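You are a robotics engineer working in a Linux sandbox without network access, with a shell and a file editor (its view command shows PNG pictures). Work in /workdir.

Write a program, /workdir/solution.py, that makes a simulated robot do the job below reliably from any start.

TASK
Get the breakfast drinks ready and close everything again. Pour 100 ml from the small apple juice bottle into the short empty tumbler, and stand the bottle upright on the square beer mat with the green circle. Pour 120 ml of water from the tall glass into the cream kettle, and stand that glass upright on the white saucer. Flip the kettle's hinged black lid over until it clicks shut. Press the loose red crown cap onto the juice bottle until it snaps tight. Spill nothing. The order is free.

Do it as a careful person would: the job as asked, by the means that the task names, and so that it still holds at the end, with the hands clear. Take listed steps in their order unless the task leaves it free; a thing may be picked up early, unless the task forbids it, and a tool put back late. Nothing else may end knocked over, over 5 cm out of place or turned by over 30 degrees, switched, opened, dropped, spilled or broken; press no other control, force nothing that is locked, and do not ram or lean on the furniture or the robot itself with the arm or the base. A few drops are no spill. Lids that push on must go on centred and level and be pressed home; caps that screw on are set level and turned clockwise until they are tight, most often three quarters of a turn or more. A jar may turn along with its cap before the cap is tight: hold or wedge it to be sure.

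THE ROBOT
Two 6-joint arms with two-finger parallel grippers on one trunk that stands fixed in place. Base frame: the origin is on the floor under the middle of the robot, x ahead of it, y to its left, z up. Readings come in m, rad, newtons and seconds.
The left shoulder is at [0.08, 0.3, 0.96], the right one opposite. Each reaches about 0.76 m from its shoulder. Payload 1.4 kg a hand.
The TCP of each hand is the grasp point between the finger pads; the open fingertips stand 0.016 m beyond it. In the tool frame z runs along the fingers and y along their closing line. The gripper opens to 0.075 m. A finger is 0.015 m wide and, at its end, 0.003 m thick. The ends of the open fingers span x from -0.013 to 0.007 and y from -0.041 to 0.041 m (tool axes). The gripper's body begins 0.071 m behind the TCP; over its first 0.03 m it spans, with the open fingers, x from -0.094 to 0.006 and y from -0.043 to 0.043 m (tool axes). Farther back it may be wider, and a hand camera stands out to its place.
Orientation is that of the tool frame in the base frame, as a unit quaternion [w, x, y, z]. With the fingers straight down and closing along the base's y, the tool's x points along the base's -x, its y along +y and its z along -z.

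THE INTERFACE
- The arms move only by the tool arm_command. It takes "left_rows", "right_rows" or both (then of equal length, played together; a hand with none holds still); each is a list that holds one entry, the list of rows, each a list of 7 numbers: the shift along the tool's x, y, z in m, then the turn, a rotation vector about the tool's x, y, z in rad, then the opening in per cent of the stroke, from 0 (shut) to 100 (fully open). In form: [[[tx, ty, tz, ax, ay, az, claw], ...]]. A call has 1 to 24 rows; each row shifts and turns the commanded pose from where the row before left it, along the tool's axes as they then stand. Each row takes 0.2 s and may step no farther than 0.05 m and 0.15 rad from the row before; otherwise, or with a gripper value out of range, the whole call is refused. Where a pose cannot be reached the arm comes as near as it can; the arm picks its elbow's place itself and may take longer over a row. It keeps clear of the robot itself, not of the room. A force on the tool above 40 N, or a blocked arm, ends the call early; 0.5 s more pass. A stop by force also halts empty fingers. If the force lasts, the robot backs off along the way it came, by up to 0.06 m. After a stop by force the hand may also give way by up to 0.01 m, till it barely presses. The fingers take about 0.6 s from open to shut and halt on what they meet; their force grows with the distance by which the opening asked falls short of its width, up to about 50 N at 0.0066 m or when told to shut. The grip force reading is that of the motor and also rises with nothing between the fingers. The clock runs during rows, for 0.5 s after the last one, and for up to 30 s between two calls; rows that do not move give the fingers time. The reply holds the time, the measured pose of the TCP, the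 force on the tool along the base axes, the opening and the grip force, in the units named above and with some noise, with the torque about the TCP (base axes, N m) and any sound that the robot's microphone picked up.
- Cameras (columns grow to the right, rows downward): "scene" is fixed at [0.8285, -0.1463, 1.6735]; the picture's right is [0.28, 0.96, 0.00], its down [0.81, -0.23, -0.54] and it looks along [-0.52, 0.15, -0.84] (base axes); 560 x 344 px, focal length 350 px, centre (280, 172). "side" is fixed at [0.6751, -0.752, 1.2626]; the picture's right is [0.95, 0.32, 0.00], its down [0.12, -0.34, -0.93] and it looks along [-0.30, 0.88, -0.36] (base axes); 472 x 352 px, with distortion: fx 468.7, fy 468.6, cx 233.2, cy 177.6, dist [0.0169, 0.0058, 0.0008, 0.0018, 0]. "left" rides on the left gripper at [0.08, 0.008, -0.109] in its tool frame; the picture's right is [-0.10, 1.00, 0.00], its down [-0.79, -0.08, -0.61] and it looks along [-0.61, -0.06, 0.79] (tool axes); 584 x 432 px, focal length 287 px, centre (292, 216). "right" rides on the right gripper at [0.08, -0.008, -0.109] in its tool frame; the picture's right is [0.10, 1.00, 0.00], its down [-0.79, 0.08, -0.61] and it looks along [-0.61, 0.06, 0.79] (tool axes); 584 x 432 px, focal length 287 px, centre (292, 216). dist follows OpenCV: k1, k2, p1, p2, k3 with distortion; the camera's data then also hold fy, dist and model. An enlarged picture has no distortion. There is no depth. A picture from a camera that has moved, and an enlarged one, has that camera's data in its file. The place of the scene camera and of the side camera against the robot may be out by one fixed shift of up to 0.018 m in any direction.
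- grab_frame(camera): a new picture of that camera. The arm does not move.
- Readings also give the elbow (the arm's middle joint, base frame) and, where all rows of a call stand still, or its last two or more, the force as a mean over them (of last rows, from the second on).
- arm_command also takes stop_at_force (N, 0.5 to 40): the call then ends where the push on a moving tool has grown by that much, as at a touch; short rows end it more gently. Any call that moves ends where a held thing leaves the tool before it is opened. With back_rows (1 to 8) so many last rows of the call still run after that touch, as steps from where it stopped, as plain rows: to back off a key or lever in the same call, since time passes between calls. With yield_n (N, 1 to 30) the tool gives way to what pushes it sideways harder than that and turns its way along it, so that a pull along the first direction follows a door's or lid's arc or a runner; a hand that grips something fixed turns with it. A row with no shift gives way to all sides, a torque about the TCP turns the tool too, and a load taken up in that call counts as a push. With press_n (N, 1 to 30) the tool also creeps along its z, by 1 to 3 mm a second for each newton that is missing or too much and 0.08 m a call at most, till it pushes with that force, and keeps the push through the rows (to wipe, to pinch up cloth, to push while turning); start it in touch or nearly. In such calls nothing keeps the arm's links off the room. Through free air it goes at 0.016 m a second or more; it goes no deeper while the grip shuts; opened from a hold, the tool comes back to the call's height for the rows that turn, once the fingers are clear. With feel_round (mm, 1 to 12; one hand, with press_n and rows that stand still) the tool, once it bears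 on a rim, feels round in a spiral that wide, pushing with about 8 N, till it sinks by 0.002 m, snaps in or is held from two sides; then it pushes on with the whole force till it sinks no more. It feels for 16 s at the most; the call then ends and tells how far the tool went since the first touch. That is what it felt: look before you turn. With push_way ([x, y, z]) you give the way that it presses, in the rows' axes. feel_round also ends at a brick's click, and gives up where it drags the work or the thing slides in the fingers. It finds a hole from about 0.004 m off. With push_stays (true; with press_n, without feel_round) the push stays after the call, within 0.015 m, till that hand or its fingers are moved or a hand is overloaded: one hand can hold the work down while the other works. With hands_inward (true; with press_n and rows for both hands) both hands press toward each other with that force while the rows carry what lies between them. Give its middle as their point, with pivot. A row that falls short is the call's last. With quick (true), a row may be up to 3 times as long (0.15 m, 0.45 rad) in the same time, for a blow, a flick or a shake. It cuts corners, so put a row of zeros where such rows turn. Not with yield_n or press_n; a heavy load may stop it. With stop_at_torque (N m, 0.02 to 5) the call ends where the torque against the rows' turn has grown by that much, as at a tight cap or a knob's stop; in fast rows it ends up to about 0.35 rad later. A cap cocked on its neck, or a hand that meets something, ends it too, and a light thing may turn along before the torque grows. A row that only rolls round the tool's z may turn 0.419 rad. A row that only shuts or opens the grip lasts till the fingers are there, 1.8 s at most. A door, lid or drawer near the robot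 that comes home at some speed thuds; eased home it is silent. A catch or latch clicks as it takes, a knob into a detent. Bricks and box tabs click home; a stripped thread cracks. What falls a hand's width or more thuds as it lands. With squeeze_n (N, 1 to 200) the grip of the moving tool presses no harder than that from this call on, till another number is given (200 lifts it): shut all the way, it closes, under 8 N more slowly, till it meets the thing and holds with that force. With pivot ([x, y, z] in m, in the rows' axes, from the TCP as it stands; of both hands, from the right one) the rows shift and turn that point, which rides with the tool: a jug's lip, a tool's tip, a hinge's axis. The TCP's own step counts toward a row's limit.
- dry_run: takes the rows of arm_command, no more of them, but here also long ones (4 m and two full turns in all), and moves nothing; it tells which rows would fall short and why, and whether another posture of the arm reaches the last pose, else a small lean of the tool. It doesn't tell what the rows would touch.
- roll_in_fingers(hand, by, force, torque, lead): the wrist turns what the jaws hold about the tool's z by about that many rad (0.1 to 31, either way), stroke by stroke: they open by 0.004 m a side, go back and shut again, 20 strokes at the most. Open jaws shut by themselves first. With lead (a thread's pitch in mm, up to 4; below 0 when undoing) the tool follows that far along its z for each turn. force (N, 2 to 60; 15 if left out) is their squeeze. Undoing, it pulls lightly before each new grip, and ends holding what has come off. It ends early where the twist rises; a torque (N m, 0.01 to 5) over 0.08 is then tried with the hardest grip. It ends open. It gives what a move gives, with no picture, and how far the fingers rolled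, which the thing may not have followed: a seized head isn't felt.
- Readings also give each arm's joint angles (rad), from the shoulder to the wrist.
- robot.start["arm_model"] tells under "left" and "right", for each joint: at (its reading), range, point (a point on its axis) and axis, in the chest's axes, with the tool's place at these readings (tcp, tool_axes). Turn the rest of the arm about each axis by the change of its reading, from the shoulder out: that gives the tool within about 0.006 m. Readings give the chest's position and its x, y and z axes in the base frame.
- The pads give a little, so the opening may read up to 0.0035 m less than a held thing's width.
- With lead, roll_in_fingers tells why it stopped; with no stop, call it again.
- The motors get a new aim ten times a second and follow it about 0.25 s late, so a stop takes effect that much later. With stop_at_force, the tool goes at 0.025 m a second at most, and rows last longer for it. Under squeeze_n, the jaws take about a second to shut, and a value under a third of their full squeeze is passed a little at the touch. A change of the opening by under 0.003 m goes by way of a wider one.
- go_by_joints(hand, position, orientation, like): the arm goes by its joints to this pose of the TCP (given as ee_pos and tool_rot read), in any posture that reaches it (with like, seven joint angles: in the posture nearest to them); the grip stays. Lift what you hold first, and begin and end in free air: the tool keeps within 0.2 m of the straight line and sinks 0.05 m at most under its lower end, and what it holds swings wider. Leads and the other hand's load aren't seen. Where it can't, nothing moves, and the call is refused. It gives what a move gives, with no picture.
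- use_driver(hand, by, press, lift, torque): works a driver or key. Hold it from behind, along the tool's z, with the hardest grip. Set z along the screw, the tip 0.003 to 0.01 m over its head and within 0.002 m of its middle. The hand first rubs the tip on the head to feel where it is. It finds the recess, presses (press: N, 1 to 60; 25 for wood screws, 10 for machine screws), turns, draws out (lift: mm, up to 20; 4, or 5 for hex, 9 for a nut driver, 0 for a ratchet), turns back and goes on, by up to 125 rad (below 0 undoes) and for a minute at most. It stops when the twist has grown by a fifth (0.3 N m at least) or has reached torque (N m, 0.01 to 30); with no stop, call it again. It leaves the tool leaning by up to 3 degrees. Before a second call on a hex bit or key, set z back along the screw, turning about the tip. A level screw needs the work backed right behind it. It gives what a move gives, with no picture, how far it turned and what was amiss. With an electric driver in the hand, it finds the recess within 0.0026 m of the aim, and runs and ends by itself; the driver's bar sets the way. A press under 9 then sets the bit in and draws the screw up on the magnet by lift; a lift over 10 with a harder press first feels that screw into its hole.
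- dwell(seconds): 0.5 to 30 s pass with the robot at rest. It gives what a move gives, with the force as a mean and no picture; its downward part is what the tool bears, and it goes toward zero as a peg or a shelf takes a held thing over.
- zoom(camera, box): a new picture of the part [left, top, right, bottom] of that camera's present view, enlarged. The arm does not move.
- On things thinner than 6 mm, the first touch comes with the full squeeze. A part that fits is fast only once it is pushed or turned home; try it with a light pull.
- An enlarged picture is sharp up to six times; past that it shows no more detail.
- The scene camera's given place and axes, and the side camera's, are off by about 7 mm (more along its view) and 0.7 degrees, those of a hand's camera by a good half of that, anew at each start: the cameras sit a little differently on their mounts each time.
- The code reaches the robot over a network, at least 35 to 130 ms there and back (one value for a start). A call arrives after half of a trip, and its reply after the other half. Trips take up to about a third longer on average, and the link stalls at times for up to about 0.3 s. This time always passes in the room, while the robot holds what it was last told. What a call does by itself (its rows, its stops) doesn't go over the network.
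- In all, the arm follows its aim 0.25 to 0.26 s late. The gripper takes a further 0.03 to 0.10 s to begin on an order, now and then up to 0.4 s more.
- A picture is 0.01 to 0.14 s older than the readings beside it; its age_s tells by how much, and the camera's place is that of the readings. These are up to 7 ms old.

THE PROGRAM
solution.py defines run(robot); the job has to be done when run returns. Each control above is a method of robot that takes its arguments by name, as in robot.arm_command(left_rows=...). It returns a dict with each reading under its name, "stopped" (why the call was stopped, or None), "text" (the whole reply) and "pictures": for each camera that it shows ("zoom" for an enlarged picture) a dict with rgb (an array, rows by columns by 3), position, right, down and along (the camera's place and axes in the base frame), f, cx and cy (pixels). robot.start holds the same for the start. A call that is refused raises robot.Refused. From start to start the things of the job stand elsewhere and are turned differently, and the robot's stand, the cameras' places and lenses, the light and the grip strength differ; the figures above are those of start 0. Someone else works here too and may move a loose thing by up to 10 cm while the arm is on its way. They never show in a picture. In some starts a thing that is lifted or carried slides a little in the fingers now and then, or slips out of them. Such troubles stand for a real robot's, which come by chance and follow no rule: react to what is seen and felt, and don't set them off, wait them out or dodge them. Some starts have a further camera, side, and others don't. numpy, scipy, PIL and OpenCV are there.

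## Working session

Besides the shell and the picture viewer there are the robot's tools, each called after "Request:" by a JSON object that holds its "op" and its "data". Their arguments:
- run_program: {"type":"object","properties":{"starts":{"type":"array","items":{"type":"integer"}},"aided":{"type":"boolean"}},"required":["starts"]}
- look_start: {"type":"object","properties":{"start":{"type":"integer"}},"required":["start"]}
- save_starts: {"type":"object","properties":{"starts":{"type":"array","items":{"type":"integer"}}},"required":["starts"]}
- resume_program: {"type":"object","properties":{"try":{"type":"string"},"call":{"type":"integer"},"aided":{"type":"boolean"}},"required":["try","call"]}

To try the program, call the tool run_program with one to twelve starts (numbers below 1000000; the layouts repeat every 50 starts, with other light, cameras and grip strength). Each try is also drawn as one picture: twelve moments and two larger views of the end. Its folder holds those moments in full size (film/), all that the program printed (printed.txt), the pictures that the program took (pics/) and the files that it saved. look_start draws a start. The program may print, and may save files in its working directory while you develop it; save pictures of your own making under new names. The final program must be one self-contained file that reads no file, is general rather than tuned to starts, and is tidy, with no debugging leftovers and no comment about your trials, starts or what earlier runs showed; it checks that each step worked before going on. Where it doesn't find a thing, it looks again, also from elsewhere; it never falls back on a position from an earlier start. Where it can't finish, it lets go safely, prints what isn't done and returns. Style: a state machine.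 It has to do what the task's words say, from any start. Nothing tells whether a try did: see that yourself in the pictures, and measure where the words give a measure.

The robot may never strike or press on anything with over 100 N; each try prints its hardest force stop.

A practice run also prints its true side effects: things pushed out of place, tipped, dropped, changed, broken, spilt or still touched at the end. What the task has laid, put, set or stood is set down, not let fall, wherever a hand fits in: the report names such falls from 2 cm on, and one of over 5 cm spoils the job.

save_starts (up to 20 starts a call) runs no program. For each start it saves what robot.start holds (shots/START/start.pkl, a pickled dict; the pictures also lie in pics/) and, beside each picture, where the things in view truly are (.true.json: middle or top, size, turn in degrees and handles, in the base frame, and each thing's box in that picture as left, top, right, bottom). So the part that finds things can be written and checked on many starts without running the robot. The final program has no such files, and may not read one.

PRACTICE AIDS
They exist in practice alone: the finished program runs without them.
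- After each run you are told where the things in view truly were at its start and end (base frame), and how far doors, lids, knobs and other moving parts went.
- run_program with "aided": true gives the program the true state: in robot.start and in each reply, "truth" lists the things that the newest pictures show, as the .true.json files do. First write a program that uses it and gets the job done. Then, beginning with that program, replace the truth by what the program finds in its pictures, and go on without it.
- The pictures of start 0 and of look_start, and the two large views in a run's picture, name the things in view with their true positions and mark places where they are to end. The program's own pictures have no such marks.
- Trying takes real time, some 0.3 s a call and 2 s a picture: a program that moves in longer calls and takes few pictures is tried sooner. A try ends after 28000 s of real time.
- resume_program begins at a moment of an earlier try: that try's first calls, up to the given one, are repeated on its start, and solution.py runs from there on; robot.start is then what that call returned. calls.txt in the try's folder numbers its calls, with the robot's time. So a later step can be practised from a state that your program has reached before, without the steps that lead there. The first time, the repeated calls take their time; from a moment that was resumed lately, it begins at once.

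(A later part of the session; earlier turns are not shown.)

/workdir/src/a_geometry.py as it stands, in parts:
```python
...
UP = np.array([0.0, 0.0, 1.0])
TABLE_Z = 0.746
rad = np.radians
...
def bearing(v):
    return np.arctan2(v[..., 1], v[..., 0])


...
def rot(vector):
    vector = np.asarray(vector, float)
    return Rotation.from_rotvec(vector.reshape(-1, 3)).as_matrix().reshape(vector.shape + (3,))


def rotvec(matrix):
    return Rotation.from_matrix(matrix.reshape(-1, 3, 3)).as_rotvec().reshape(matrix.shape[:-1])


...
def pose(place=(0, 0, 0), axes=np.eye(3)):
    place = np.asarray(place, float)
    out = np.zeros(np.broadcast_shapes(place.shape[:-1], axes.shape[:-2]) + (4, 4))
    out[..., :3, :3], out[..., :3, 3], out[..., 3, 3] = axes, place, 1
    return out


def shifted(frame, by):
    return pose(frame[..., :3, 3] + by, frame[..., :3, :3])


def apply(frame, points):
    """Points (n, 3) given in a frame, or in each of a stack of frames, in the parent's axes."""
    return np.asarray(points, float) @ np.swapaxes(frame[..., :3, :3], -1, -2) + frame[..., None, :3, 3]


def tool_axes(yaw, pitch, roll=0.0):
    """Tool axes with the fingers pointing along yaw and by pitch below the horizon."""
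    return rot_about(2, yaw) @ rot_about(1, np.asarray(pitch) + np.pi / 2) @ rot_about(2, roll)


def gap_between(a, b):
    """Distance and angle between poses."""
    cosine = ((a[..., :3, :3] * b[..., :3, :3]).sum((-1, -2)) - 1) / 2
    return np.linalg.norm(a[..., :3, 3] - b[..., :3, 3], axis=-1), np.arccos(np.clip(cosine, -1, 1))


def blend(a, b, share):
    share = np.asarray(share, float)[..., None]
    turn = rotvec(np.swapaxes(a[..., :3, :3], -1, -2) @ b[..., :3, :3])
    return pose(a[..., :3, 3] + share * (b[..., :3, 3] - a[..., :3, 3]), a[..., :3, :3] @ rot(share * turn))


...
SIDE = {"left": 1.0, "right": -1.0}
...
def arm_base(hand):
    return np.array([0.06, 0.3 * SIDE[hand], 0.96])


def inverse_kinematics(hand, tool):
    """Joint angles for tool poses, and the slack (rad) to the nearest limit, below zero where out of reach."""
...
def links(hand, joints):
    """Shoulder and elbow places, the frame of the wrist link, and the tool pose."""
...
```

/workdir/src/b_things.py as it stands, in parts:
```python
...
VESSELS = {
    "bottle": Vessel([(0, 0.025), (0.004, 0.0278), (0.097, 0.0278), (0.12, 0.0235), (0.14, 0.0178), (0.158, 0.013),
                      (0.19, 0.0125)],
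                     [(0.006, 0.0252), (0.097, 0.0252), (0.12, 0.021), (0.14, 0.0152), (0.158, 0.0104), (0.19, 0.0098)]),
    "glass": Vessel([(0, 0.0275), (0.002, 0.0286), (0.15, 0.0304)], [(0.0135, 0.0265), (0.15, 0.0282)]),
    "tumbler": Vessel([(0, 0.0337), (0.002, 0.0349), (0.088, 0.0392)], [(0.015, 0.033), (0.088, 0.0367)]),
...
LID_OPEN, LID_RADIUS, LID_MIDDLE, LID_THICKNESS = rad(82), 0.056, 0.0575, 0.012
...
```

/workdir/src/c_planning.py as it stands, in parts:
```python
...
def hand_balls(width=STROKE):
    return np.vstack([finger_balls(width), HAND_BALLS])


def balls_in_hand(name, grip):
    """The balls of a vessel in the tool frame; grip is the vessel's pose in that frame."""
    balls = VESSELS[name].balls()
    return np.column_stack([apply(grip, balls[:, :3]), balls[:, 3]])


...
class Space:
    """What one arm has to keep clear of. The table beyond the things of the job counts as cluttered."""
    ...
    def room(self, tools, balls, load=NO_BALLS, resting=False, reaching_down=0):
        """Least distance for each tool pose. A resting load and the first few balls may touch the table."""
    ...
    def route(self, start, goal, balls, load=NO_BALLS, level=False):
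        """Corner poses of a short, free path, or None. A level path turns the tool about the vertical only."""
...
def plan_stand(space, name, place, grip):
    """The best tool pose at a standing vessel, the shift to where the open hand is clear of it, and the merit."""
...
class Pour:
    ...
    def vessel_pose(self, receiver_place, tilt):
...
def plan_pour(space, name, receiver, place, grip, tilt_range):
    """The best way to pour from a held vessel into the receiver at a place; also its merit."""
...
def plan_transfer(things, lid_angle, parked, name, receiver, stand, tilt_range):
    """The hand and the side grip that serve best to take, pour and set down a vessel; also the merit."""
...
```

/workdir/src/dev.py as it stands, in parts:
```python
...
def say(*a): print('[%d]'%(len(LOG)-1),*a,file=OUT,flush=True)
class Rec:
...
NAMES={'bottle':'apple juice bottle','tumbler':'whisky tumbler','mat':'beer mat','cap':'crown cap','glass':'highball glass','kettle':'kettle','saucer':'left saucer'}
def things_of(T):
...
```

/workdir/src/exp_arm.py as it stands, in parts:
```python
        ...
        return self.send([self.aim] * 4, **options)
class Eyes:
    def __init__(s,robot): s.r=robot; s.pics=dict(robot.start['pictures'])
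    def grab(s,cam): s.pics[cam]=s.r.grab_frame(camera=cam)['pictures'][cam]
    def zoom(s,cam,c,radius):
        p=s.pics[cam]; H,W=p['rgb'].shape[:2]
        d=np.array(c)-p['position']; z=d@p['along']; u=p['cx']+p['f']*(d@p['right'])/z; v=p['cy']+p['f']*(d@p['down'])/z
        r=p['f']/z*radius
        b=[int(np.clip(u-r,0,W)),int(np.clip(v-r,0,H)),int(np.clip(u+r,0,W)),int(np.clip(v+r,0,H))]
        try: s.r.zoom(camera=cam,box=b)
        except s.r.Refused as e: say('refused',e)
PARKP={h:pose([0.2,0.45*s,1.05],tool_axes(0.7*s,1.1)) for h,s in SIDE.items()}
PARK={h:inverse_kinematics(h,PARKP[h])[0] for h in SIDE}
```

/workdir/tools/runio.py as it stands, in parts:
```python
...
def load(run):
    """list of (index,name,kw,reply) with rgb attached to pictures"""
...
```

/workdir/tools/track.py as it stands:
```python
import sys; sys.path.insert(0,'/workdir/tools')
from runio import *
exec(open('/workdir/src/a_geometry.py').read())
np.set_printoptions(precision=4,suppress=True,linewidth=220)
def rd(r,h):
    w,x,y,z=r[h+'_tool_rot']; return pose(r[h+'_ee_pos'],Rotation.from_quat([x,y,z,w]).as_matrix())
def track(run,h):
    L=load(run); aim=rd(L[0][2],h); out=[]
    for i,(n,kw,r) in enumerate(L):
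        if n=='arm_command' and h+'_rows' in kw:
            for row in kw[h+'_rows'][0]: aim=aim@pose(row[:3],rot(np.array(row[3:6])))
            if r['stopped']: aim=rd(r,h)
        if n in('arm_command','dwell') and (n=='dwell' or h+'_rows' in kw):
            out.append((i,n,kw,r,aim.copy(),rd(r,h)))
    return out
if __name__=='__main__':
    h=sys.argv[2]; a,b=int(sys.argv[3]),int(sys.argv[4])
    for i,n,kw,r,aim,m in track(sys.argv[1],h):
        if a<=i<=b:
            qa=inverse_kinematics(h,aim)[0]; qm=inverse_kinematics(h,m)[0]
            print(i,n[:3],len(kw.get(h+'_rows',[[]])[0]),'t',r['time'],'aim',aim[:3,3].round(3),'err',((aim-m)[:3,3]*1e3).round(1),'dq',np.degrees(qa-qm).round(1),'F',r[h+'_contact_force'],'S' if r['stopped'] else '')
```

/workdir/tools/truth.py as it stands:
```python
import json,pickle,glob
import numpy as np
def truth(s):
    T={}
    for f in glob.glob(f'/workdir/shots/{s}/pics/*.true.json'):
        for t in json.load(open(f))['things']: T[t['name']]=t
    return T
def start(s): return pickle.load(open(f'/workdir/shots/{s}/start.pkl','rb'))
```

```bash
cd /workdir; cat > src/d_arm.py <<'E'


# ---------------------------------------------------------------------------------------------------------------
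# Driving an arm. Its joints are springs, so each command leads the goal by the sag that the load will cause.
# ---------------------------------------------------------------------------------------------------------------

STIFFNESS = np.array([80.0, 80.0, 80.0, 10.0, 10.0, 10.0])
ROW_TIME = 0.2


def lever_arms(hand, joints, point):
    """How fast a point on the tool rises with each joint."""
    nudged = joints[..., None, :] + 1e-4 * np.vstack([np.zeros(6), np.eye(6)])
    heights = apply(links(hand, nudged)[3], [point])[..., 0, 2]
    return (heights[..., 1:] - heights[..., :1]) / 1e-4


class Arm:
    """goal is where the tool should be, aim what the robot was told, reading where the motors say that it is."""

    def __init__(self, robot, hand):
        self.robot, self.hand = robot, hand
        self.take(robot.start)
        self.goal = self.aim = self.reading
        self.claw, self.trim = 100.0, np.zeros(6)
        self.weight, self.load_point = 0.0, np.zeros(3)

    def take(self, reply):
        w, x, y, z = reply[self.hand + "_tool_rot"]
        self.reading = pose(reply[self.hand + "_ee_pos"], Rotation.from_quat([x, y, z, w]).as_matrix())
        self.width, self.reply = reply[self.hand + "_width"], reply

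    def joints(self, tool):
        return inverse_kinematics(self.hand, tool)[0]

    def aims_for(self, goals, weights):
        joints = self.joints(goals)
        sag = np.reshape(weights, (-1, 1)) * lever_arms(self.hand, joints, self.load_point) / STIFFNESS
        return links(self.hand, joints + sag + self.trim)[3]

    def send(self, aims, **options):
        rows = []
        for aim in aims:
            step = np.linalg.inv(self.aim) @ aim
            rows.append([*map(float, step[:3, 3]), *map(float, rotvec(step[:3, :3])), float(self.claw)])
            self.aim = aim
        reply = self.robot.arm_command(**{self.hand + "_rows": [rows]}, **options)
        self.take(reply)
        if reply["stopped"]:
            self.goal = self.aim = self.reading
        return reply

    def play(self, goals, weights=None, **options):
        """One call with a row for each goal."""
        weights = np.full(len(goals), self.weight) if weights is None else weights
        self.goal, self.weight = goals[-1], weights[-1]
        return self.send(self.aims_for(np.array(goals), weights), **options)

    def follow(self, path, speed=0.2, spin=0.6, weight=None, **options):
        """Goes smoothly from the present goal through the poses, while the load changes to the given weight."""
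        path = np.concatenate([[self.goal], path])
        first, last = self.weight, self.weight if weight is None else weight
        distance, angle = gap_between(path[:-1], path[1:])
        marks = np.r_[0, np.cumsum(np.maximum(distance / speed, angle / spin) / ROW_TIME + 1e-6)]
        marks *= max(1, abs(last - first) / marks[-1])
        calls = int(np.ceil(marks[-1] / 21))
        length = marks[-1] / calls
        count = int(np.ceil(length)) + (2 if length > 1.5 else 0)
        ease = np.minimum(1, np.minimum(np.arange(1, count + 1), np.arange(count, 0, -1)) / 3)
        for call in range(calls):
            done = length * (call + np.cumsum(ease) / ease.sum())
            at = np.interp(done, marks, np.arange(len(path)))
            index = np.minimum(at.astype(int), len(path) - 2)
            reply = self.play(blend(path[index], path[index + 1], at - index),
                              first + (last - first) * done / marks[-1], **options)
            if reply["stopped"]:
                break
        return reply

    def error(self):
        return np.r_[self.goal[:3, 3] - self.reading[:3, 3], rotvec(self.goal[:3, :3] @ self.reading[:3, :3].T)]

    def settle(self, within=0.002, tries=4):
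        for _ in range(tries):
            error = self.error()
            say('    settle', (error[:3] * 1e3).round(1), np.degrees(error[3:]).round(1))
            if np.linalg.norm(error[:3]) < within and np.linalg.norm(error[3:]) < 0.012:
                break
            self.trim = self.trim + 0.8 * (self.joints(self.goal) - self.joints(self.reading))
            self.play([self.goal] * 2)

    def grip(self, claw, **options):
        self.claw = claw
        return self.send([self.aim] * 4, **options)
E
python3 - <<'E'
import sys; sys.path.insert(0,'/workdir/tools')
from truth import *
T={s:[t for t in truth(s).values() if t['name']=='kettle'][0]['centre'][:2] for s in range(35)} if isinstance(truth(0),dict) else {s:[t for t in truth(s) if t['name']=='kettle'][0]['centre'][:2] for s in range(35)}
src=open('/workdir/src/dev.py').read()
if 'KETTLES' not in src:
    src+="KETTLES=%r\ndef which_start(T):\n    c=np.array(T['kettle']['centre'][:2]); return min(KETTLES,key=lambda s:np.linalg.norm(c-KETTLES[s]))\n"%T
    e=open('/workdir/src/exp_arm.py').read(); src+=e[e.index('class Eyes'):]
    open('/workdir/src/dev.py','w').write(src)
print(T)
E
cat > src/exp5.py <<'E'
def weigh(a,cycles=2):
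    g0=a.goal; q0=a.joints(g0); d=rad([0,0.9,1.1,2.0,0,0])*-1; out=[]
    at=lambda s:links(a.hand,q0+np.array(s)[:,None]*d)[3]
    for k in range(cycles):
        for sg in (-1,1):
            a.play(at(np.array([-0.5,-1,-1.4,-1.4,-1.2,-0.9,-0.6,-0.4,-0.25,-0.12,-0.05,0,0,0,0])*sg))
            if a.reply['stopped']: return
            qm=a.joints(a.reading); lv=lever_arms(a.hand,qm,a.load_point); dq=a.joints(a.aim)-qm
            ez=(apply(a.aim,[a.load_point])-apply(a.reading,[a.load_point]))[0,2]
            out.append(ez/(lv**2/STIFFNESS).sum())
            say('   weigh',sg,'dq',np.degrees(dq).round(2),'ez %.1f'%(ez*1e3),'W %.3f'%out[-1],(dq*STIFFNESS/lv)[1:4].round(2),a.reply.get(a.hand+'_mean force'))
    say('WEIGHT %.3f'%np.mean(out),np.reshape(out,(-1,2)).mean(1)); return np.mean(out)
def run(robot):
    robot=Rec(robot); A={h:Arm(robot,h) for h in SIDE}; E=Eyes(robot)
    for h in SIDE: A[h].follow([shifted(A[h].aim,[-0.08,0,0.1]),PARKP[h]])
    E.grab('scene'); S=which_start(robot.T)
    V6={8:[(80,5,5),(80,4,10)],10:[(76,5,10),(82,4,5)],0:[(76,10,10),(78,3,15)],1:[(85,5,3)],2:[(72,3,-15)],7:[(78,4,15)]}[S]
    W=things_of(robot.T)
    name='glass'; rec,stand,tr=('kettle','saucer',rad([54,85])); V=VESSELS[name]
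    m,h,g,ms=plan_transfer(W,LID_OPEN,PARK,name,rec,stand,tr); a=A[h]; say(S,name,h,m,ms)
    def tell(what):
        t=robot.T[NAMES[name]]; say(what,'true',t['centre'],t['tilt'],'model',apply(a.reading@g,[[0,0,V.height/2]])[0].round(3),'%.1f'%np.degrees(np.arccos((a.reading@g)[2,2])),'w',a.width,'err',(a.error()[:3]*1e3).round(1),'lag %.1f'%(1e3*gap_between(a.aim,a.reading)[0]))
    def level():
        E.zoom('side',(a.reading@g)[:3,3]+UP*V.height/2,0.095)
    sp=Space(h,W,LID_OPEN,PARK,[name]); full=Space(h,W,LID_OPEN,PARK)
    tool,away,m=plan_stand(sp,name,W[name][:3,3],g)
    E.zoom('side',W[name][:3,3]+UP*V.height/2,0.095)
    a.follow(full.route(a.goal,shifted(tool,away),hand_balls())); a.settle()
    a.follow([tool],speed=0.06); a.settle(); tell('before')
    a.grip(0); tell('gripped'); a.load_point=apply(g,[[0,0,0.065]])[0]; a.trim=np.zeros(6)
    a.follow([shifted(tool,0.005*UP)],weight=4.4); tell('taken')
    a.follow([shifted(tool,0.07*UP)],speed=0.06); tell('lifted')
    home=a.goal; w=weigh(a,3); a.weight=w or a.weight
    P,m=plan_pour(sp,name,rec,W[rec][:3,3],g,tr); P.short=np.maximum(P.short,0.015); say('pour',m,np.degrees([P.way,P.turn]),P.gap,P.short)
    gi=np.linalg.inv(g); at=lambda t:P.vessel_pose(W[rec][:3,3],rad(t))@gi
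    hb,ld=hand_balls(2*V.radius),balls_in_hand(name,g)
    for k,(peak,up,hold) in enumerate(V6):
        a.follow(sp.route(a.goal,at(0.),hb,ld,level=True),speed=0.14,spin=0.5); tell('ready')
        t0=54. if k==0 else 62.
        a.follow([at(t) for t in np.linspace(0,t0,12)],speed=0.1,spin=0.4); a.settle(0.004,2); tell('tilted')
        ts=list(np.linspace(t0,peak,up+1)[1:])+([peak]*hold if hold>0 else list(np.linspace(peak,80,-hold+1)[1:]))
        ts+=list(np.linspace(ts[-1],t0-2,5)[1:]); ts=np.array(ts)
        drop=(0.9 if k==0 else 0.3)*np.clip((np.arange(len(ts))-2)/(len(ts)-5),0,1)
        a.play([at(t) for t in ts],a.weight-drop); tell('poured')
        a.follow([at(u) for u in np.linspace(ts[-1],0,12)],speed=0.1,spin=0.4); tell('back'); a.trim=np.zeros(6)
        a.follow(sp.route(a.goal,home,hb,ld,level=True),speed=0.14,spin=0.5); tell('home')
        w=weigh(a,2); a.weight=w or a.weight; level()
    q=Rotation.from_matrix(a.aim[:3,:3]).as_quat()
    try:
        a.take(robot.go_by_joints(hand=h,position=[float(v) for v in a.aim[:3,3]],orientation=[float(v) for v in np.roll(q,1)])); tell('by joints')
    except robot.Refused as e: say('refused',e)
    a.follow([shifted(tool,0.012*UP)],speed=0.06); tell('low'); a.settle(0.003,2)
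    a.follow([shifted(tool,-0.002*UP)],speed=0.03); tell('down')
    a.follow([a.goal],weight=0); tell('unloaded')
    a.grip(100); tell('open'); a.trim=np.zeros(6)
    a.follow([shifted(tool,away)],speed=0.06); tell('away')
    E.zoom('side',W[name][:3,3]+UP*V.height/2,0.095)
    W=things_of(robot.T); full=Space(h,W,LID_OPEN,PARK)
    c=np.array([[x,y,TABLE_Z+0.05] for x in np.arange(0.35,0.66,0.02) for y in np.arange(-0.1,0.3,0.02)])
    T=pose(c,tool_axes(bearing(c-arm_base(h)),rad(50))); room=np.minimum(full.room(T,hand_balls(0)),0.04)+0.02*np.linalg.norm(c-arm_base(h),axis=1)
    top=T[room.argmax()]; a.grip(0); a.follow(full.route(a.goal,top,hand_balls(0)))
    for dz in [0.04,0.06,0.08]+list(np.arange(0.09,0.17,0.005)):
        a.follow([shifted(top,-dz*UP)],speed=0.1); say('press',dz,'lag %.1f %.1f'%(1e3*gap_between(a.aim,a.reading)[0],np.degrees(gap_between(a.aim,a.reading)[1])),np.degrees(a.joints(a.aim)-a.joints(a.reading)).round(1),a.reading[:3,3],a.reply[h+'_contact_force'])
        if a.reply['stopped']: break
    a.follow([top])
E
cat > tools/build.sh <<'E'
#!/bin/bash
cd /workdir/src; cat "$@" > /workdir/solution.py; python3 -m py_compile /workdir/solution.py
E
chmod +x tools/build.sh; tools/build.sh a_geometry.py b_things.py c_planning.py dev.py d_arm.py exp5.py
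```

```text
{0: [0.508, -0.222], 1: [0.553, -0.143], 2: [0.656, -0.026], 3: [0.544, -0.112], 4: [0.623, -0.1], 5: [0.621, -0.121], 6: [0.632, -0.082], 7: [0.591, -0.15], 8: [0.595, -0.08], 9: [0.672, -0.23], 10: [0.61, -0.106], 11: [0.6, -0.177], 12: [0.631, -0.192], 13: [0.6, -0.09], 14: [0.576, -0.099], 15: [0.679, -0.178], 16: [0.57, -0.066], 17: [0.593, -0.188], 18: [0.629, -0.091], 19: [0.563, -0.166], 20: [0.64, -0.093], 21: [0.63, -0.093], 22: [0.607, -0.122], 23: [0.589, -0.194], 24: [0.499, -0.134], 25: [0.595, -0.126], 26: [0.538, -0.239], 27: [0.576, -0.104], 28: [0.614, -0.167], 29: [0.561, -0.178], 30: [0.601, -0.138], 31: [0.485, -0.142], 32: [0.593, -0.207], 33: [0.702, -0.139], 34: [0.595, -0.095]}
```

Request:
{"op": "run_program", "data": {"starts": [8,10,0,1,2,7], "aided": true}}

```text
start 8: the program ran to its end; ended at 145 s after 56 calls; force stops 1, the hardest at 40 N; side effects: none; picture: runs/008_start8/film.png
truly, at the start (base frame, m): apple juice bottle middle [0.673, 0.133, 0.841], turned -159.0 degrees; whisky tumbler middle [0.628, 0.272, 0.79], turned 112.0 degrees; beer mat middle [0.421, 0.262, 0.747], turned 117.0 degrees; highball glass middle [0.395, -0.008, 0.821], turned 30.0 degrees; kettle middle [0.595, -0.08, 0.844], turned 90.0 degrees; left saucer middle [0.431, -0.208, 0.753], turned -103.0 degrees; kettle lid middle [0.594, -0.058, 1.002], turned to 81.8 degrees (shut 0.0, open 82.0); crown cap middle [0.4, 0.11, 0.75], turned 90.0 degrees; kettle switch middle [0.691, -0.055, 0.768], turned to 0.0 degrees (shut 0.0, open 14.0)
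truly, at the end (base frame, m): apple juice bottle middle [0.673, 0.133, 0.841], turned -159.0 degrees; whisky tumbler middle [0.628, 0.272, 0.79], turned 112.0 degrees; beer mat middle [0.421, 0.262, 0.747], turned 117.0 degrees; highball glass middle [0.395, -0.007, 0.821], turned 29.0 degrees; kettle middle [0.595, -0.08, 0.844], turned 90.0 degrees; left saucer middle [0.431, -0.208, 0.753], turned -103.0 degrees; kettle lid middle [0.594, -0.058, 1.002], turned to 81.8 degrees (shut 0.0, open 82.0); crown cap middle [0.4, 0.11, 0.75], turned 90.0 degrees; kettle switch middle [0.691, -0.055, 0.768], turned to 0.0 degrees (shut 0.0, open 14.0); table menu middle [0.87, 0.19, 0.816], turned -90.0 degrees
truly, parts that move: kettle lid turns from 0 (shut) to 82 (open) degrees: 81.8 at the start, 81.8 to 81.8 on the way, 81.8 at the end; kettle switch turns from 0 (shut) to 14 (open) degrees: 0 at the start, 0 to 0 on the way, 0 at the end
solution.py:638: RuntimeWarning: divide by zero encountered in divide
  say('   weigh',sg,'dq',np.degrees(dq).round(2),'ez %.1f'%(ez*1e3),'W %.3f'%out[-1],(dq*STIFFNESS/lv)[1:4].round(2),a.reply.get(a.hand+'_mean force'))

start 10: the program ran to its end; ended at 140 s after 54 calls; force stops 1, the hardest at 44 N; side effects: none; picture: runs/008_start10/film.png
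truly, at the start (base frame, m): apple juice bottle middle [0.501, 0.098, 0.841], turned 13.0 degrees; whisky tumbler middle [0.545, 0.238, 0.79], turned 32.0 degrees; beer mat middle [0.347, 0.276, 0.747], turned -132.0 degrees; highball glass middle [0.291, 0.014, 0.821], turned -136.0 degrees; kettle middle [0.61, -0.106, 0.844], turned 1.0 degrees; left saucer middle [0.373, -0.167, 0.753], turned 25.0 degrees; kettle lid middle [0.632, -0.105, 1.002], turned to 81.8 degrees (shut 0.0, open 82.0); crown cap middle [0.3, 0.11, 0.75], turned 90.0 degrees; kettle switch middle [0.636, -0.202, 0.768], turned to 0.0 degrees (shut 0.0, open 14.0); table menu middle [0.77, 0.19, 0.816], turned -90.0 degrees
truly, at the end (base frame, m): apple juice bottle middle [0.501, 0.098, 0.841], turned 13.0 degrees; whisky tumbler middle [0.545, 0.238, 0.79], turned 32.0 degrees; beer mat middle [0.347, 0.276, 0.747], turned -132.0 degrees; highball glass middle [0.28, 0.011, 0.821], turned -141.0 degrees; kettle middle [0.61, -0.106, 0.844], turned 1.0 degrees; left saucer middle [0.373, -0.167, 0.753], turned 25.0 degrees; kettle lid middle [0.632, -0.105, 1.002], turned to 81.8 degrees (shut 0.0, open 82.0); crown cap middle [0.3, 0.11, 0.75], turned 90.0 degrees; kettle switch middle [0.636, -0.202, 0.768], turned to 0.0 degrees (shut 0.0, open 14.0); pepper pot middle [0.79, 0.02, 0.785], turned 90.0 degrees; salt cellar middle [0.79, 0.07, 0.785], turned 90.0 degrees; table menu middle [0.77, 0.19, 0.816], turned -90.0 degrees
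truly, parts that move: kettle lid turns from 0 (shut) to 82 (open) degrees: 81.8 at the start, 81.8 to 81.8 on the way, 81.8 at the end; kettle switch turns from 0 (shut) to 14 (open) degrees: 0 at the start, 0 to 0 on the way, 0 at the end
solution.py:638: RuntimeWarning: divide by zero encountered in divide
  say('   weigh',sg,'dq',np.degrees(dq).round(2),'ez %.1f'%(ez*1e3),'W %.3f'%out[-1],(dq*STIFFNESS/lv)[1:4].round(2),a.reply.get(a.hand+'_mean force'))

start 0: the program ran to its end; ended at 157 s after 62 calls; force stops 1, the hardest at 40 N; side effects: none; picture: runs/008_start0/film.png
truly, at the start (base frame, m): apple juice bottle middle [0.604, 0.117, 0.841], turned -54.0 degrees; whisky tumbler middle [0.471, 0.176, 0.79], turned 65.0 degrees; beer mat middle [0.256, 0.205, 0.747], turned -73.0 degrees; highball glass middle [0.52, -0.016, 0.821], turned -1.0 degrees; kettle middle [0.508, -0.222, 0.844], turned -166.0 degrees; left saucer middle [0.282, -0.064, 0.753], turned 93.0 degrees; kettle lid middle [0.488, -0.227, 1.002], turned to 81.8 degrees (shut 0.0, open 82.0); kettle switch middle [0.462, -0.134, 0.768], turned to 0.0 degrees (shut 0.0, open 14.0); crown cap middle [0.3, 0.06, 0.75], turned 90.0 degrees; table menu middle [0.77, 0.14, 0.816], turned -90.0 degrees
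truly, at the end (base frame, m): apple juice bottle middle [0.604, 0.117, 0.841], turned -54.0 degrees; whisky tumbler middle [0.471, 0.176, 0.79], turned 65.0 degrees; beer mat middle [0.256, 0.205, 0.747], turned -73.0 degrees; highball glass middle [0.522, -0.02, 0.821], turned -2.0 degrees; kettle middle [0.508, -0.222, 0.844], turned -166.0 degrees; left saucer middle [0.282, -0.064, 0.753], turned 93.0 degrees; kettle lid middle [0.488, -0.227, 1.002], turned to 81.8 degrees (shut 0.0, open 82.0); crown cap middle [0.3, 0.06, 0.75], turned 90.0 degrees; kettle switch middle [0.462, -0.134, 0.768], turned to 0.0 degrees (shut 0.0, open 14.0); table menu middle [0.77, 0.14, 0.816], turned -90.0 degrees
truly, parts that move: kettle lid turns from 0 (shut) to 82 (open) degrees: 81.8 at the start, 81.8 to 81.8 on the way, 81.8 at the end; kettle switch turns from 0 (shut) to 14 (open) degrees: 0 at the start, 0 to 0 on the way, 0 at the end
solution.py:638: RuntimeWarning: divide by zero encountered in divide
  say('   weigh',sg,'dq',np.degrees(dq).round(2),'ez %.1f'%(ez*1e3),'W %.3f'%out[-1],(dq*STIFFNESS/lv)[1:4].round(2),a.reply.get(a.hand+'_mean force'))

start 1: the program crashed; ended at 58 s after 22 calls; force stops 0; side effects: cocktail glass tipped; cocktail glass is still touched; tea kettle is still touched; picture: runs/008_start1/film.png
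truly, at the start (base frame, m): apple juice bottle middle [0.444, 0.188, 0.841], turned -75.0 degrees; whisky tumbler middle [0.571, 0.162, 0.79], turned 123.0 degrees; beer mat middle [0.416, 0.303, 0.747], turned -80.0 degrees; highball glass middle [0.545, 0.047, 0.821], turned -138.0 degrees; kettle middle [0.553, -0.143, 0.844], turned 23.0 degrees; left saucer middle [0.281, -0.187, 0.753], turned -2.0 degrees; kettle lid middle [0.573, -0.134, 1.002], turned to 81.8 degrees (shut 0.0, open 82.0); crown cap middle [0.3, 0.11, 0.75], turned 90.0 degrees; kettle switch middle [0.613, -0.222, 0.768], turned to 0.0 degrees (shut 0.0, open 14.0); table menu middle [0.77, 0.19, 0.816], turned -90.0 degrees
truly, at the end (base frame, m): apple juice bottle middle [0.444, 0.188, 0.841], turned -75.0 degrees; whisky tumbler middle [0.571, 0.162, 0.79], turned 123.0 degrees; beer mat middle [0.416, 0.303, 0.747], turned -80.0 degrees; highball glass middle [0.461, -0.21, 0.959], turned -161.0 degrees; kettle middle [0.553, -0.143, 0.844], turned 23.0 degrees; left saucer middle [0.281, -0.187, 0.753], turned -2.0 degrees; kettle lid middle [0.573, -0.134, 1.002], turned to 81.8 degrees (shut 0.0, open 82.0); kettle switch middle [0.613, -0.222, 0.768], turned to 0.0 degrees (shut 0.0, open 14.0); crown cap middle [0.3, 0.11, 0.75], turned 90.0 degrees; pepper pot middle [0.79, 0.02, 0.785], turned 90.0 degrees
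truly, parts that move: kettle lid turns from 0 (shut) to 82 (open) degrees: 81.8 at the start, 81.8 to 81.8 on the way, 81.8 at the end; kettle switch turns from 0 (shut) to 14 (open) degrees: 0 at the start, 0 to 0 on the way, 0 at the end
solution.py:638: RuntimeWarning: divide by zero encountered in divide
  say('   weigh',sg,'dq',np.degrees(dq).round(2),'ez %.1f'%(ez*1e3),'W %.3f'%out[-1],(dq*STIFFNESS/lv)[1:4].round(2),a.reply.get(a.hand+'_mean force'))
Traceback (most recent call last):
  File "solution.py", line 671, in run
    a.play([at(t) for t in ts],a.weight-drop); tell('poured')
    ~~~~~~^^^^^^^^^^^^^^^^^^^^^^^^^^^^^^^^^^^
  File "solution.py", line 590, in play
    return self.send(self.aims_for(np.array(goals), weights), **options)
           ~~~~~~~~~^^^^^^^^^^^^^^^^^^^^^^^^^^^^^^^^^^^^^^^^^^^^^^^^^^^^
  File "solution.py", line 580, in send
    reply = self.robot.arm_command(**{self.hand + "_rows": [rows]}, **options)
  File "solution.py", line 508, in f
    t=time.time(); rep=getattr(s.r,name)(**kw); s.log(name,kw,rep,time.time()-t); return rep
                       ~~~~~~~~~~~~~~~~~^^^^^^
Refused: row 1 steps farther than a row can; nothing moved

start 2: the program ran to its end; ended at 112 s after 50 calls; force stops 1, the hardest at 40 N; side effects: none; picture: runs/008_start2/film.png
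truly, at the start (base frame, m): apple juice bottle middle [0.693, 0.192, 0.841], turned 73.0 degrees; whisky tumbler middle [0.512, 0.363, 0.79], turned 78.0 degrees; beer mat middle [0.359, 0.298, 0.747], turned -54.0 degrees; highball glass middle [0.482, -0.016, 0.821], turned 136.0 degrees; kettle middle [0.656, -0.026, 0.844], turned 80.0 degrees; left saucer middle [0.33, 0.043, 0.753], turned 162.0 degrees; kettle lid middle [0.659, -0.005, 1.002], turned to 81.8 degrees (shut 0.0, open 82.0); crown cap middle [0.35, 0.16, 0.75], turned 90.0 degrees; table menu middle [0.82, 0.24, 0.816], turned -90.0 degrees
truly, at the end (base frame, m): apple juice bottle middle [0.693, 0.192, 0.841], turned 73.0 degrees; whisky tumbler middle [0.512, 0.363, 0.79], turned 78.0 degrees; beer mat middle [0.359, 0.298, 0.747], turned -54.0 degrees; highball glass middle [0.481, -0.014, 0.821], turned 136.0 degrees; kettle middle [0.656, -0.026, 0.844], turned 80.0 degrees; left saucer middle [0.33, 0.043, 0.753], turned 162.0 degrees; kettle lid middle [0.659, -0.005, 1.002], turned to 81.8 degrees (shut 0.0, open 82.0); crown cap middle [0.35, 0.16, 0.75], turned 90.0 degrees; kettle switch middle [0.755, -0.02, 0.768], turned to 0.0 degrees (shut 0.0, open 14.0); table menu middle [0.82, 0.24, 0.816], turned -90.0 degrees; salt cellar middle [0.84, 0.12, 0.785], turned 90.0 degrees; pepper pot middle [0.84, 0.07, 0.785], turned 90.0 degrees
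truly, parts that move: kettle lid turns from 0 (shut) to 82 (open) degrees: 81.8 at the start, 81.8 to 81.8 on the way, 81.8 at the end; kettle switch turns from 0 (shut) to 14 (open) degrees: 0 at the start, 0 to 0 on the way, 0 at the end
solution.py:638: RuntimeWarning: divide by zero encountered in divide
  say('   weigh',sg,'dq',np.degrees(dq).round(2),'ez %.1f'%(ez*1e3),'W %.3f'%out[-1],(dq*STIFFNESS/lv)[1:4].round(2),a.reply.get(a.hand+'_mean force'))

start 7: the program ran to its end; ended at 112 s after 48 calls; force stops 1, the hardest at 40 N; side effects: none; picture: runs/008_start7/film.png
truly, at the start (base frame, m): apple juice bottle middle [0.581, 0.233, 0.841], turned 47.0 degrees; whisky tumbler middle [0.777, 0.165, 0.79], turned 159.0 degrees; beer mat middle [0.382, 0.214, 0.747], turned 30.0 degrees; highball glass middle [0.515, 0.091, 0.821], turned 120.0 degrees; kettle middle [0.591, -0.15, 0.844], turned -174.0 degrees; left saucer middle [0.366, -0.145, 0.753], turned -170.0 degrees; kettle lid middle [0.569, -0.153, 1.002], turned to 81.8 degrees (shut 0.0, open 82.0); crown cap middle [0.4, 0.11, 0.75], turned 90.0 degrees; kettle switch middle [0.557, -0.056, 0.768], turned to 0.0 degrees (shut 0.0, open 14.0)
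truly, at the end (base frame, m): apple juice bottle middle [0.581, 0.233, 0.841], turned 47.0 degrees; whisky tumbler middle [0.777, 0.165, 0.79], turned 159.0 degrees; beer mat middle [0.382, 0.214, 0.747], turned 30.0 degrees; highball glass middle [0.518, 0.088, 0.821], turned 120.0 degrees; kettle middle [0.591, -0.15, 0.844], turned -174.0 degrees; left saucer middle [0.366, -0.145, 0.753], turned -170.0 degrees; kettle lid middle [0.569, -0.153, 1.002], turned to 81.8 degrees (shut 0.0, open 82.0); crown cap middle [0.4, 0.11, 0.75], turned 90.0 degrees; kettle switch middle [0.557, -0.056, 0.768], turned to 0.0 degrees (shut 0.0, open 14.0); table menu middle [0.87, 0.19, 0.816], turned -90.0 degrees
truly, parts that move: kettle lid turns from 0 (shut) to 82 (open) degrees: 81.8 at the start, 81.8 to 81.8 on the way, 81.8 at the end; kettle switch turns from 0 (shut) to 14 (open) degrees: 0 at the start, 0 to 0 on the way, 0 at the end
solution.py:638: RuntimeWarning: divide by zero encountered in divide
  say('   weigh',sg,'dq',np.degrees(dq).round(2),'ez %.1f'%(ez*1e3),'W %.3f'%out[-1],(dq*STIFFNESS/lv)[1:4].round(2),a.reply.get(a.hand+'_mean force'))
```

```bash
cd /workdir; sed -n '1,200p' runs/008_start1/out.txt | cut -c1-175 | sed 's/np.float64//g' | tail -22; for s in 8 10 0 2 7; do echo == $s; grep -E "WEIGHT|REPLY.*stopped|poured|by joints|refused|pour " runs/008_start$s/out.txt | cut -c1-150;  grep press runs/008_start$s/out.txt | tail -2| cut -c1-150; done
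```

```text
[5]     settle [-3.3 -0.2 -3.6] [ 0.4  0.4 -0.4]
[6]     settle [0.3 0.6 0.2] [ 0.1 -0.1  0.2]
[7]     settle [ 4.4  0.6 -0.5] [-0.2 -0.6  0.4]
[8]     settle [1.6 0.2 1.1] [-0.  -0.3  0.2]
[9]     settle [-0.1 -0.2  0.5] [ 0.1 -0.   0.1]
[9] before true [0.545, 0.047, 0.821] 0 model [0.545 0.047 0.82 ] 0.1 w 0.0752 err [-0.1 -0.2  0.5] lag 2.5
[10] gripped true [0.545, 0.048, 0.821] 0 model [0.545 0.046 0.821] 0.2 w 0.0578 err [0.  1.3 0. ] lag 3.3
[11] taken true [0.545, 0.048, 0.821] 0 model [0.546 0.045 0.824] 0.5 w 0.0578 err [-0.8  1.7  1.7] lag 46.3
[12] lifted true [0.542, 0.051, 0.878] 1 model [0.543 0.048 0.881] 0.8 w 0.0578 err [ 2.  -0.3  9.7] lag 56.0
[13]    weigh -1 dq [-0.   -1.49 -0.84 -4.49  0.5  -0.13] ez 37.2 W 3.711 [3.94 2.97 3.66] [-0.36, 0.39, -3.96]
[14]    weigh 1 dq [ 0.11 -2.14 -1.41 -5.21  0.39 -0.07] ez 49.8 W 5.137 [5.73 5.09 4.34] [-1.22, 0.88, -4.63]
[15]    weigh -1 dq [-0.01 -1.75 -0.65 -4.96  0.6  -0.12] ez 40.1 W 4.022 [4.63 2.3  4.07] [3.23, -2.17, -4.52]
[16]    weigh 1 dq [ 0.05 -2.27 -1.45 -5.51  0.47 -0.02] ez 52.2 W 5.427 [6.07 5.23 4.61] [-0.92, 0.64, -5.22]
[17]    weigh -1 dq [ 0.03 -1.65 -0.76 -4.76  0.56 -0.05] ez 39.2 W 3.924 [4.38 2.69 3.89] [0.35, -0.34, -3.62]
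[18]    weigh 1 dq [ 0.03 -2.07 -1.78 -5.74  0.51 -0.01] ez 53.5 W 5.600 [5.55 6.46 4.82] [-0.69, 0.48, -6.35]
[18] WEIGHT 4.637 [4.4244 4.7245 4.7622]
[18] pour 0.026783870715267347 [ 51.021  -78.2608] 0.05294405684851745 0.021043999392695783
[19] ready true [0.43, -0.267, 1.082] 1 model [ 0.425 -0.277  1.089] 1.5 w 0.0577 err [ -2.5  -2.6 -11.2] lag 52.0
[20]     settle [-0.1  3.2 -7.5] [0.6 0.6 0.1]
[21]    REPLY arm_command stopped in row 2 (left hand): the arm was blocked; the commanded pose is now the measured one ['stops so far: 1', 'stopped in row 2 (left hand): the 
[21]     settle [0. 0. 0.] [0. 0. 0.]
[21] tilted true [0.461, -0.21, 0.959] 51 model [ 0.452 -0.226  0.967] 52.1 w 0.0573 err [0. 0. 0.] lag 0.0
== 8
[18] WEIGHT 4.881 [4.7446 4.964  4.9341]
[18] pour 0.02824428896890944 [123.0074 -82.0158] 0.05447111064541271 0.015
[22] poured true [0.638, -0.188, 0.993] 52 model [ 0.64  -0.192  0.995] 52.5 w 0.0586 err [ 1.2 -2.4 15.8] lag 57.7
[28] WEIGHT 3.745 [3.7371 3.7538]
[34] poured true [0.635, -0.187, 0.989] 60 model [ 0.638 -0.19   0.99 ] 60.5 w 0.0586 err [ 3.7 -4.4 12.9] lag 47.4
[40] WEIGHT 3.697 [3.6277 3.7671]
[42] by joints true [0.392, -0.009, 0.884] 1 model [ 0.393 -0.011  0.885] 1.0 w 0.0586 err [1.9 2.4 6.4] lag 40.1
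[55]    REPLY arm_command stopped in row 1 (right hand): the force on the tool passed its limit at 40 N (the readings are from after the stop); the co
[54] press 0.08 lag 48.3 2.4 [-0.3  4.6  0.6 -2.8  0.3 -0.4] [0.4545 0.2096 0.7631] [-10.6, -12.3, 12.8]
[55] press 0.09 lag 0.0 0.0 [0. 0. 0. 0. 0. 0.] [0.456  0.2124 0.766 ] [0.4, 1.3, 1.2]
== 10
[17] WEIGHT 4.544 [4.4294 4.7738 4.4287]
[17] pour 0.027837684247439414 [ 47.1913 -84.0408] 0.05693428141414818 0.015
[21] poured true [0.505, -0.173, 0.991] 57 model [ 0.512 -0.171  0.989] 52.9 w 0.0581 err [-2.9 -1.3 24.4] lag 57.0
[27] WEIGHT 3.215 [3.163  3.2674]
[32] poured true [0.5, -0.17, 0.987] 65 model [ 0.511 -0.171  0.983] 60.8 w 0.0573 err [-1.5 -1.7 22.6] lag 50.5
[38] WEIGHT 3.054 [2.9218 3.1864]
[40] by joints true [0.275, 0.024, 0.883] 5 model [0.288 0.016 0.885] 1.0 w 0.0567 err [ 2.7 -2.3  5.8] lag 27.7
[53]    REPLY arm_command stopped in row 1 (left hand): the force on the tool passed its limit at 44 N (the readings are from after the stop); the com
[52] press 0.08 lag 42.0 0.6 [-0.3  6.8 -0.3 -6.   0.5 -0.2] [ 0.4524 -0.0005  0.7579] [-20.2, 14.5, 29.1]
[53] press 0.09 lag 0.0 0.0 [0. 0. 0. 0. 0. 0.] [ 0.4501 -0.0011  0.7602] [1.7, -0.3, 1.1]
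== 0
[17] WEIGHT 4.849 [4.8735 4.9331 4.7416]
[17] pour 0.017018306961252068 [107.9519 -75.5382] 0.16228760088504054 0.015
[20] poured true [0.566, -0.304, 1.127] 55 model [ 0.568 -0.305  1.125] 52.7 w 0.0578 err [ 0.  -0.4 -6.3] lag 39.1
[27] WEIGHT 3.642 [3.5514 3.7321]
[32] poured true [0.562, -0.302, 1.118] 63 model [ 0.565 -0.304  1.116] 60.8 w 0.0578 err [ 3.6 -1.4 -4.8] lag 37.4
[39] WEIGHT 3.410 [3.3366 3.4827]
[41] by joints true [0.516, -0.02, 0.882] 3 model [ 0.516 -0.017  0.883] 1.2 w 0.0578 err [3.5 0.5 7.8] lag 45.2
[61]    REPLY arm_command stopped in row 1 (right hand): the force on the tool passed its limit at 40 N (the readings are from after the stop); the co
[60] press 0.11500000000000002 lag 81.5 1.3 [  0.    8.9   1.6 -11.3   0.9  -0.3] [0.3537 0.2618 0.7624] [-11.8, -22.1, 28.0]
[61] press 0.12000000000000002 lag 0.0 0.0 [0. 0. 0. 0. 0. 0.] [0.3499 0.2576 0.7677] [2.3, 5.0, 0.8]
== 2
[19] WEIGHT 4.812 [4.9398 4.7783 4.7193]
[19] pour 0.028355282090148277 [115.5683 -80.359 ] 0.05034539599042378 0.01871149811550253
[24] poured true [0.682, -0.141, 0.977] 50 model [ 0.683 -0.148  0.982] 52.0 w 0.0587 err [ 1.4 -2.5 24.3] lag 64.1
[30] WEIGHT 3.837 [3.8544 3.8198]
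[32] by joints true [0.479, -0.016, 0.883] 2 model [ 0.481 -0.018  0.883] 1.0 w 0.0587 err [0.8 1.4 7.7] lag 49.4
[49]    REPLY arm_command stopped in row 1 (right hand): the force on the tool passed its limit at 40 N (the readings are from after the stop); the co
[48] press 0.10500000000000001 lag 82.2 6.7 [-0.2  6.3  1.6 -1.2 -0.1  0.1] [0.4659 0.2247 0.7678] [-9.4, -10.1, 16.5]
[49] press 0.11000000000000001 lag 0.0 0.0 [0. 0. 0. 0. 0. 0.] [0.4697 0.2273 0.7716] [7.7, 8.2, 0.9]
== 7
[17] WEIGHT 4.720 [4.748  4.7772 4.6346]
[17] pour 0.015946399080746604 [ 92.721  -75.3838] 0.1588976363144748 0.015
[21] poured true [0.631, -0.233, 1.111] 54 model [ 0.632 -0.238  1.11 ] 52.6 w 0.0599 err [-2.9 -3.9  5.5] lag 47.9
[27] WEIGHT 3.363 [3.2664 3.4593]
[29] by joints true [0.515, 0.088, 0.888] 2 model [0.515 0.09  0.888] 0.3 w 0.0599 err [0.3 0.8 2.6] lag 49.1
[47]    REPLY arm_command stopped in row 1 (right hand): the force on the tool passed its limit at 40 N (the readings are from after the stop); the co
[46] press 0.10500000000000001 lag 73.1 2.3 [-0.3  6.9  1.6 -6.3  0.2  0.2] [0.4565 0.2121 0.7628] [-13.0, -15.0, 17.8]
[47] press 0.11000000000000001 lag 0.0 0.0 [0. 0. 0. 0. 0. 0.] [0.4565 0.2121 0.7671] [3.3, 4.1, 0.2]
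```

```bash
cd /workdir; python3 tools/track.py 008_start1 left 18 22 | cut -c1-170; python3 - <<'E'
import sys; sys.path.insert(0,'tools')
from track import *
L=load('008_start1')
for i in (20,21):
    n,kw,r=L[i]; print(np.array(kw['left_rows'][0])[-3:], r['left_joint angles'],r['left_ee_pos'],r['left_tool_rot'],r['left_contact_force'],r['left_wrist_torque'],r['time'])
# all calls: lag and block
rows=[]
import glob
for d in sorted(glob.glob('runs/00[78]_*')):
    for h in SIDE:
        T=track(d,h)
        for k,(i,n,kw,r,aim,m) in enumerate(T):
            if n!='arm_command' or k==0: continue
            pa,pm=T[k-1][4],T[k-1][5]; a=pa.copy()
            for row in kw[h+'_rows'][0]: a=a@pose(row[:3],rot(np.array(row[3:6])))
            if r['stopped']:
                print('BLOCK' if 'blocked' in r['stopped'] else 'force',d[5:],h,i,'prev lag %.1f %.1f'%(1e3*gap_between(pa,pm)[0],np.degrees(gap_between(pa,pm)[1])),'new aim - prev reading %.1f %.1f'%(1e3*gap_between(a,pm)[0],np.degrees(gap_between(a,pm)[1])),np.degrees(inverse_kinematics(h,a)[0]-inverse_kinematics(h,pm)[0]).round(1),'step %.1f'%(1e3*gap_between(a,pa)[0]),'q',inverse_kinematics(h,a)[0].round(2)); break
            rows.append((1e3*gap_between(aim,m)[0],np.degrees(gap_between(aim,m)[1]),1e3*gap_between(a,pa)[0],1e3*gap_between(m,pm)[0],d[5:],h,i))
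for r in sorted(rows,key=lambda r:-r[1])[:14]: print('%.1f %.1f step %.1f moved %.1f'%r[:4],r[4:])
E
```

```text
18 arm 15 t 47.6 aim [0.56 0.04 0.97] err [13.4 -7.1 53.8] dq [ 0.  -2.1 -1.8 -5.7  0.5 -0. ] F [-0.6, 0.4, -6.1] 
19 arm 19 t 52.6 aim [ 0.425 -0.283  1.175] err [-2.5 -2.3 51.8] dq [-0.4 -1.4 -1.7 -5.1  0.4  0.2] F [-7.9, 14.4, -9.9] 
20 arm 16 t 56.4 aim [ 0.485 -0.22   1.081] err [ 3.3 -3.6 56.5] dq [ 0.2 -2.2 -0.5 -6.3 -0.5 -1.9] F [7.2, -7.1, -1.9] 
21 arm 2 t 57.9 aim [ 0.474 -0.209  0.987] err [0. 0. 0.] dq [0. 0. 0. 0. 0. 0.] F [-0.2, -0.4, -1.1] S
[[ 0.0044  0.0128  0.0015 -0.0226  0.0102 -0.0712  0.    ]
 [ 0.0046  0.0115  0.0017 -0.0153  0.0083 -0.0471  0.    ]
 [ 0.002   0.0058  0.0009 -0.0077  0.0042 -0.0235  0.    ]] [0.871, 0.7, 0.0, 1.325, -0.199, 1.73, 1.005] [0.4821, -0.2163, 1.024] [0.411, -0.102, 0.784, -0.454] [7.2, -7.1, -1.9] [0.23, -0.06, -0.04] 56.4
[[ 0.0017  0.0063 -0.0005 -0.0106  0.0051  0.0006  0.    ]
 [-0.     -0.      0.     -0.     -0.      0.      0.    ]] [0.871, 0.712, 0.0, 1.36, -0.14, 1.726, 0.984] [0.4741, -0.2086, 0.9867] [0.391, -0.091, 0.816, -0.416] [-0.2, -0.4, -1.1] [0.19, -0.02, 0.07] 57.9
BLOCK 007_start10 right 26 prev lag 76.3 10.5 new aim - prev reading 96.5 12.9 [ 0.2 -4.  -3.2 -5.5  0.6  1.2] step 20.5 q [ 1.1   0.97  0.7   0.09  0.02 -0.01]
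BLOCK 007_start8 left 21 prev lag 67.1 9.4 new aim - prev reading 82.8 12.1 [ 0.3 -3.1 -2.7 -6.3  0.3  0.2] step 15.7 q [-0.26  0.82  1.48 -0.52  0.01  0.  ]
force 008_start0 right 61 prev lag 81.5 1.3 new aim - prev reading 86.5 1.3 [  0.    9.7   1.1 -11.6   0.9  -0.3] step 5.0 q [ 1.09  1.44  0.81  0.19 -0.    0.  ]
BLOCK 008_start1 left 21 prev lag 56.7 9.5 new aim - prev reading 50.5 8.9 [ 0.4 -2.3  0.4 -6.4 -0.6 -2. ] step 6.5 q [-0.86  0.66  1.33 -0.31  0.15 -1.04]
force 008_start10 left 53 prev lag 42.0 0.6 new aim - prev reading 52.0 0.6 [-0.3  8.5 -0.6 -7.4  0.5 -0.2] step 10.0 q [-0.66  0.9   1.87 -0.33 -0.   -0.  ]
force 008_start2 right 49 prev lag 82.2 6.7 new aim - prev reading 86.9 6.7 [-0.2  7.1  1.2 -1.5 -0.1  0.1] step 5.0 q [ 0.91  1.43  0.78  0.23 -0.    0.  ]
force 008_start7 right 47 prev lag 73.1 2.3 new aim - prev reading 78.0 2.3 [-0.3  7.7  1.2 -6.6  0.2  0.2] step 5.0 q [ 0.91  1.43  0.78  0.23 -0.    0.  ]
force 008_start8 right 55 prev lag 48.3 2.4 new aim - prev reading 58.1 2.4 [-0.3  6.   0.  -3.7  0.3 -0.4] step 10.0 q [ 0.91  1.37  0.81  0.25  0.   -0.  ]
67.5 11.5 step 13.3 moved 20.9 ('007_start8', 'right', 108)
63.8 11.4 step 0.4 moved 2.6 ('007_start8', 'right', 111)
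65.5 11.3 step 9.6 moved 11.6 ('007_start8', 'right', 109)
73.3 11.2 step 15.4 moved 15.3 ('007_start7', 'right', 103)
72.7 11.1 step 25.8 moved 13.2 ('007_start7', 'right', 102)
70.2 11.0 step 4.2 moved 6.7 ('007_start7', 'right', 104)
57.1 11.0 step 113.8 moved 132.2 ('008_start0', 'right', 19)
67.0 10.7 step 0.0 moved 22.5 ('008_start7', 'right', 15)
64.6 10.6 step 0.0 moved 18.6 ('008_start7', 'right', 13)
59.6 10.6 step 0.6 moved 5.3 ('007_start8', 'right', 114)
76.3 10.5 step 16.4 moved 41.2 ('007_start10', 'right', 25)
66.2 10.5 step 131.1 moved 135.4 ('007_start7', 'right', 111)
57.9 10.5 step 0.9 moved 2.6 ('007_start8', 'right', 117)
56.2 10.5 step 2.5 moved 1.8 ('007_start8', 'right', 101)
```

```bash
cd /workdir; tail -4 runs/008_start1/calls.txt | cut -c1-200; cat > src/exp6.py <<'E'
def run(robot):
    robot=Rec(robot); a=Arm(robot,'left'); R=a.reading[:3,:3]
    def rows(dzs): return [[[*map(float,R.T@(UP*dz)),0.,0.,0.,0.] for dz in dzs]]
    def tell(w,r):
        a.take(r); say(w,r['stopped'],r['time'],r['left_ee_pos'],r['left_joint angles'],r['left_contact_force']); return r['stopped']
    tell('start',robot.start)
    up=[0.01,0.01,0.01,0,0]; du=[-0.008,-0.008,-0.008,0.008,0.008,0.004,0.004,0,0]
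    for w,dz,o in (('still',[0,0,0],{}),('yield up',up,dict(yield_n=30)),('yield',du,dict(yield_n=30)),('torque',du,dict(stop_at_torque=5)),('quick',du,dict(quick=True)),('force',du,dict(stop_at_force=40)),('plain',du,{}),('plain',du,{}),('small',[-0.0065,0],{})):
        try:
            if tell(w,robot.arm_command(left_rows=rows(dz),**o)): break
        except robot.Refused as e: say(w,'refused',e)
E
tools/build.sh a_geometry.py b_things.py c_planning.py dev.py d_arm.py exp6.py
```

```text
18 47.6 s arm_command
19 52.6 s arm_command
20 56.4 s arm_command
21 57.9 s arm_command
```

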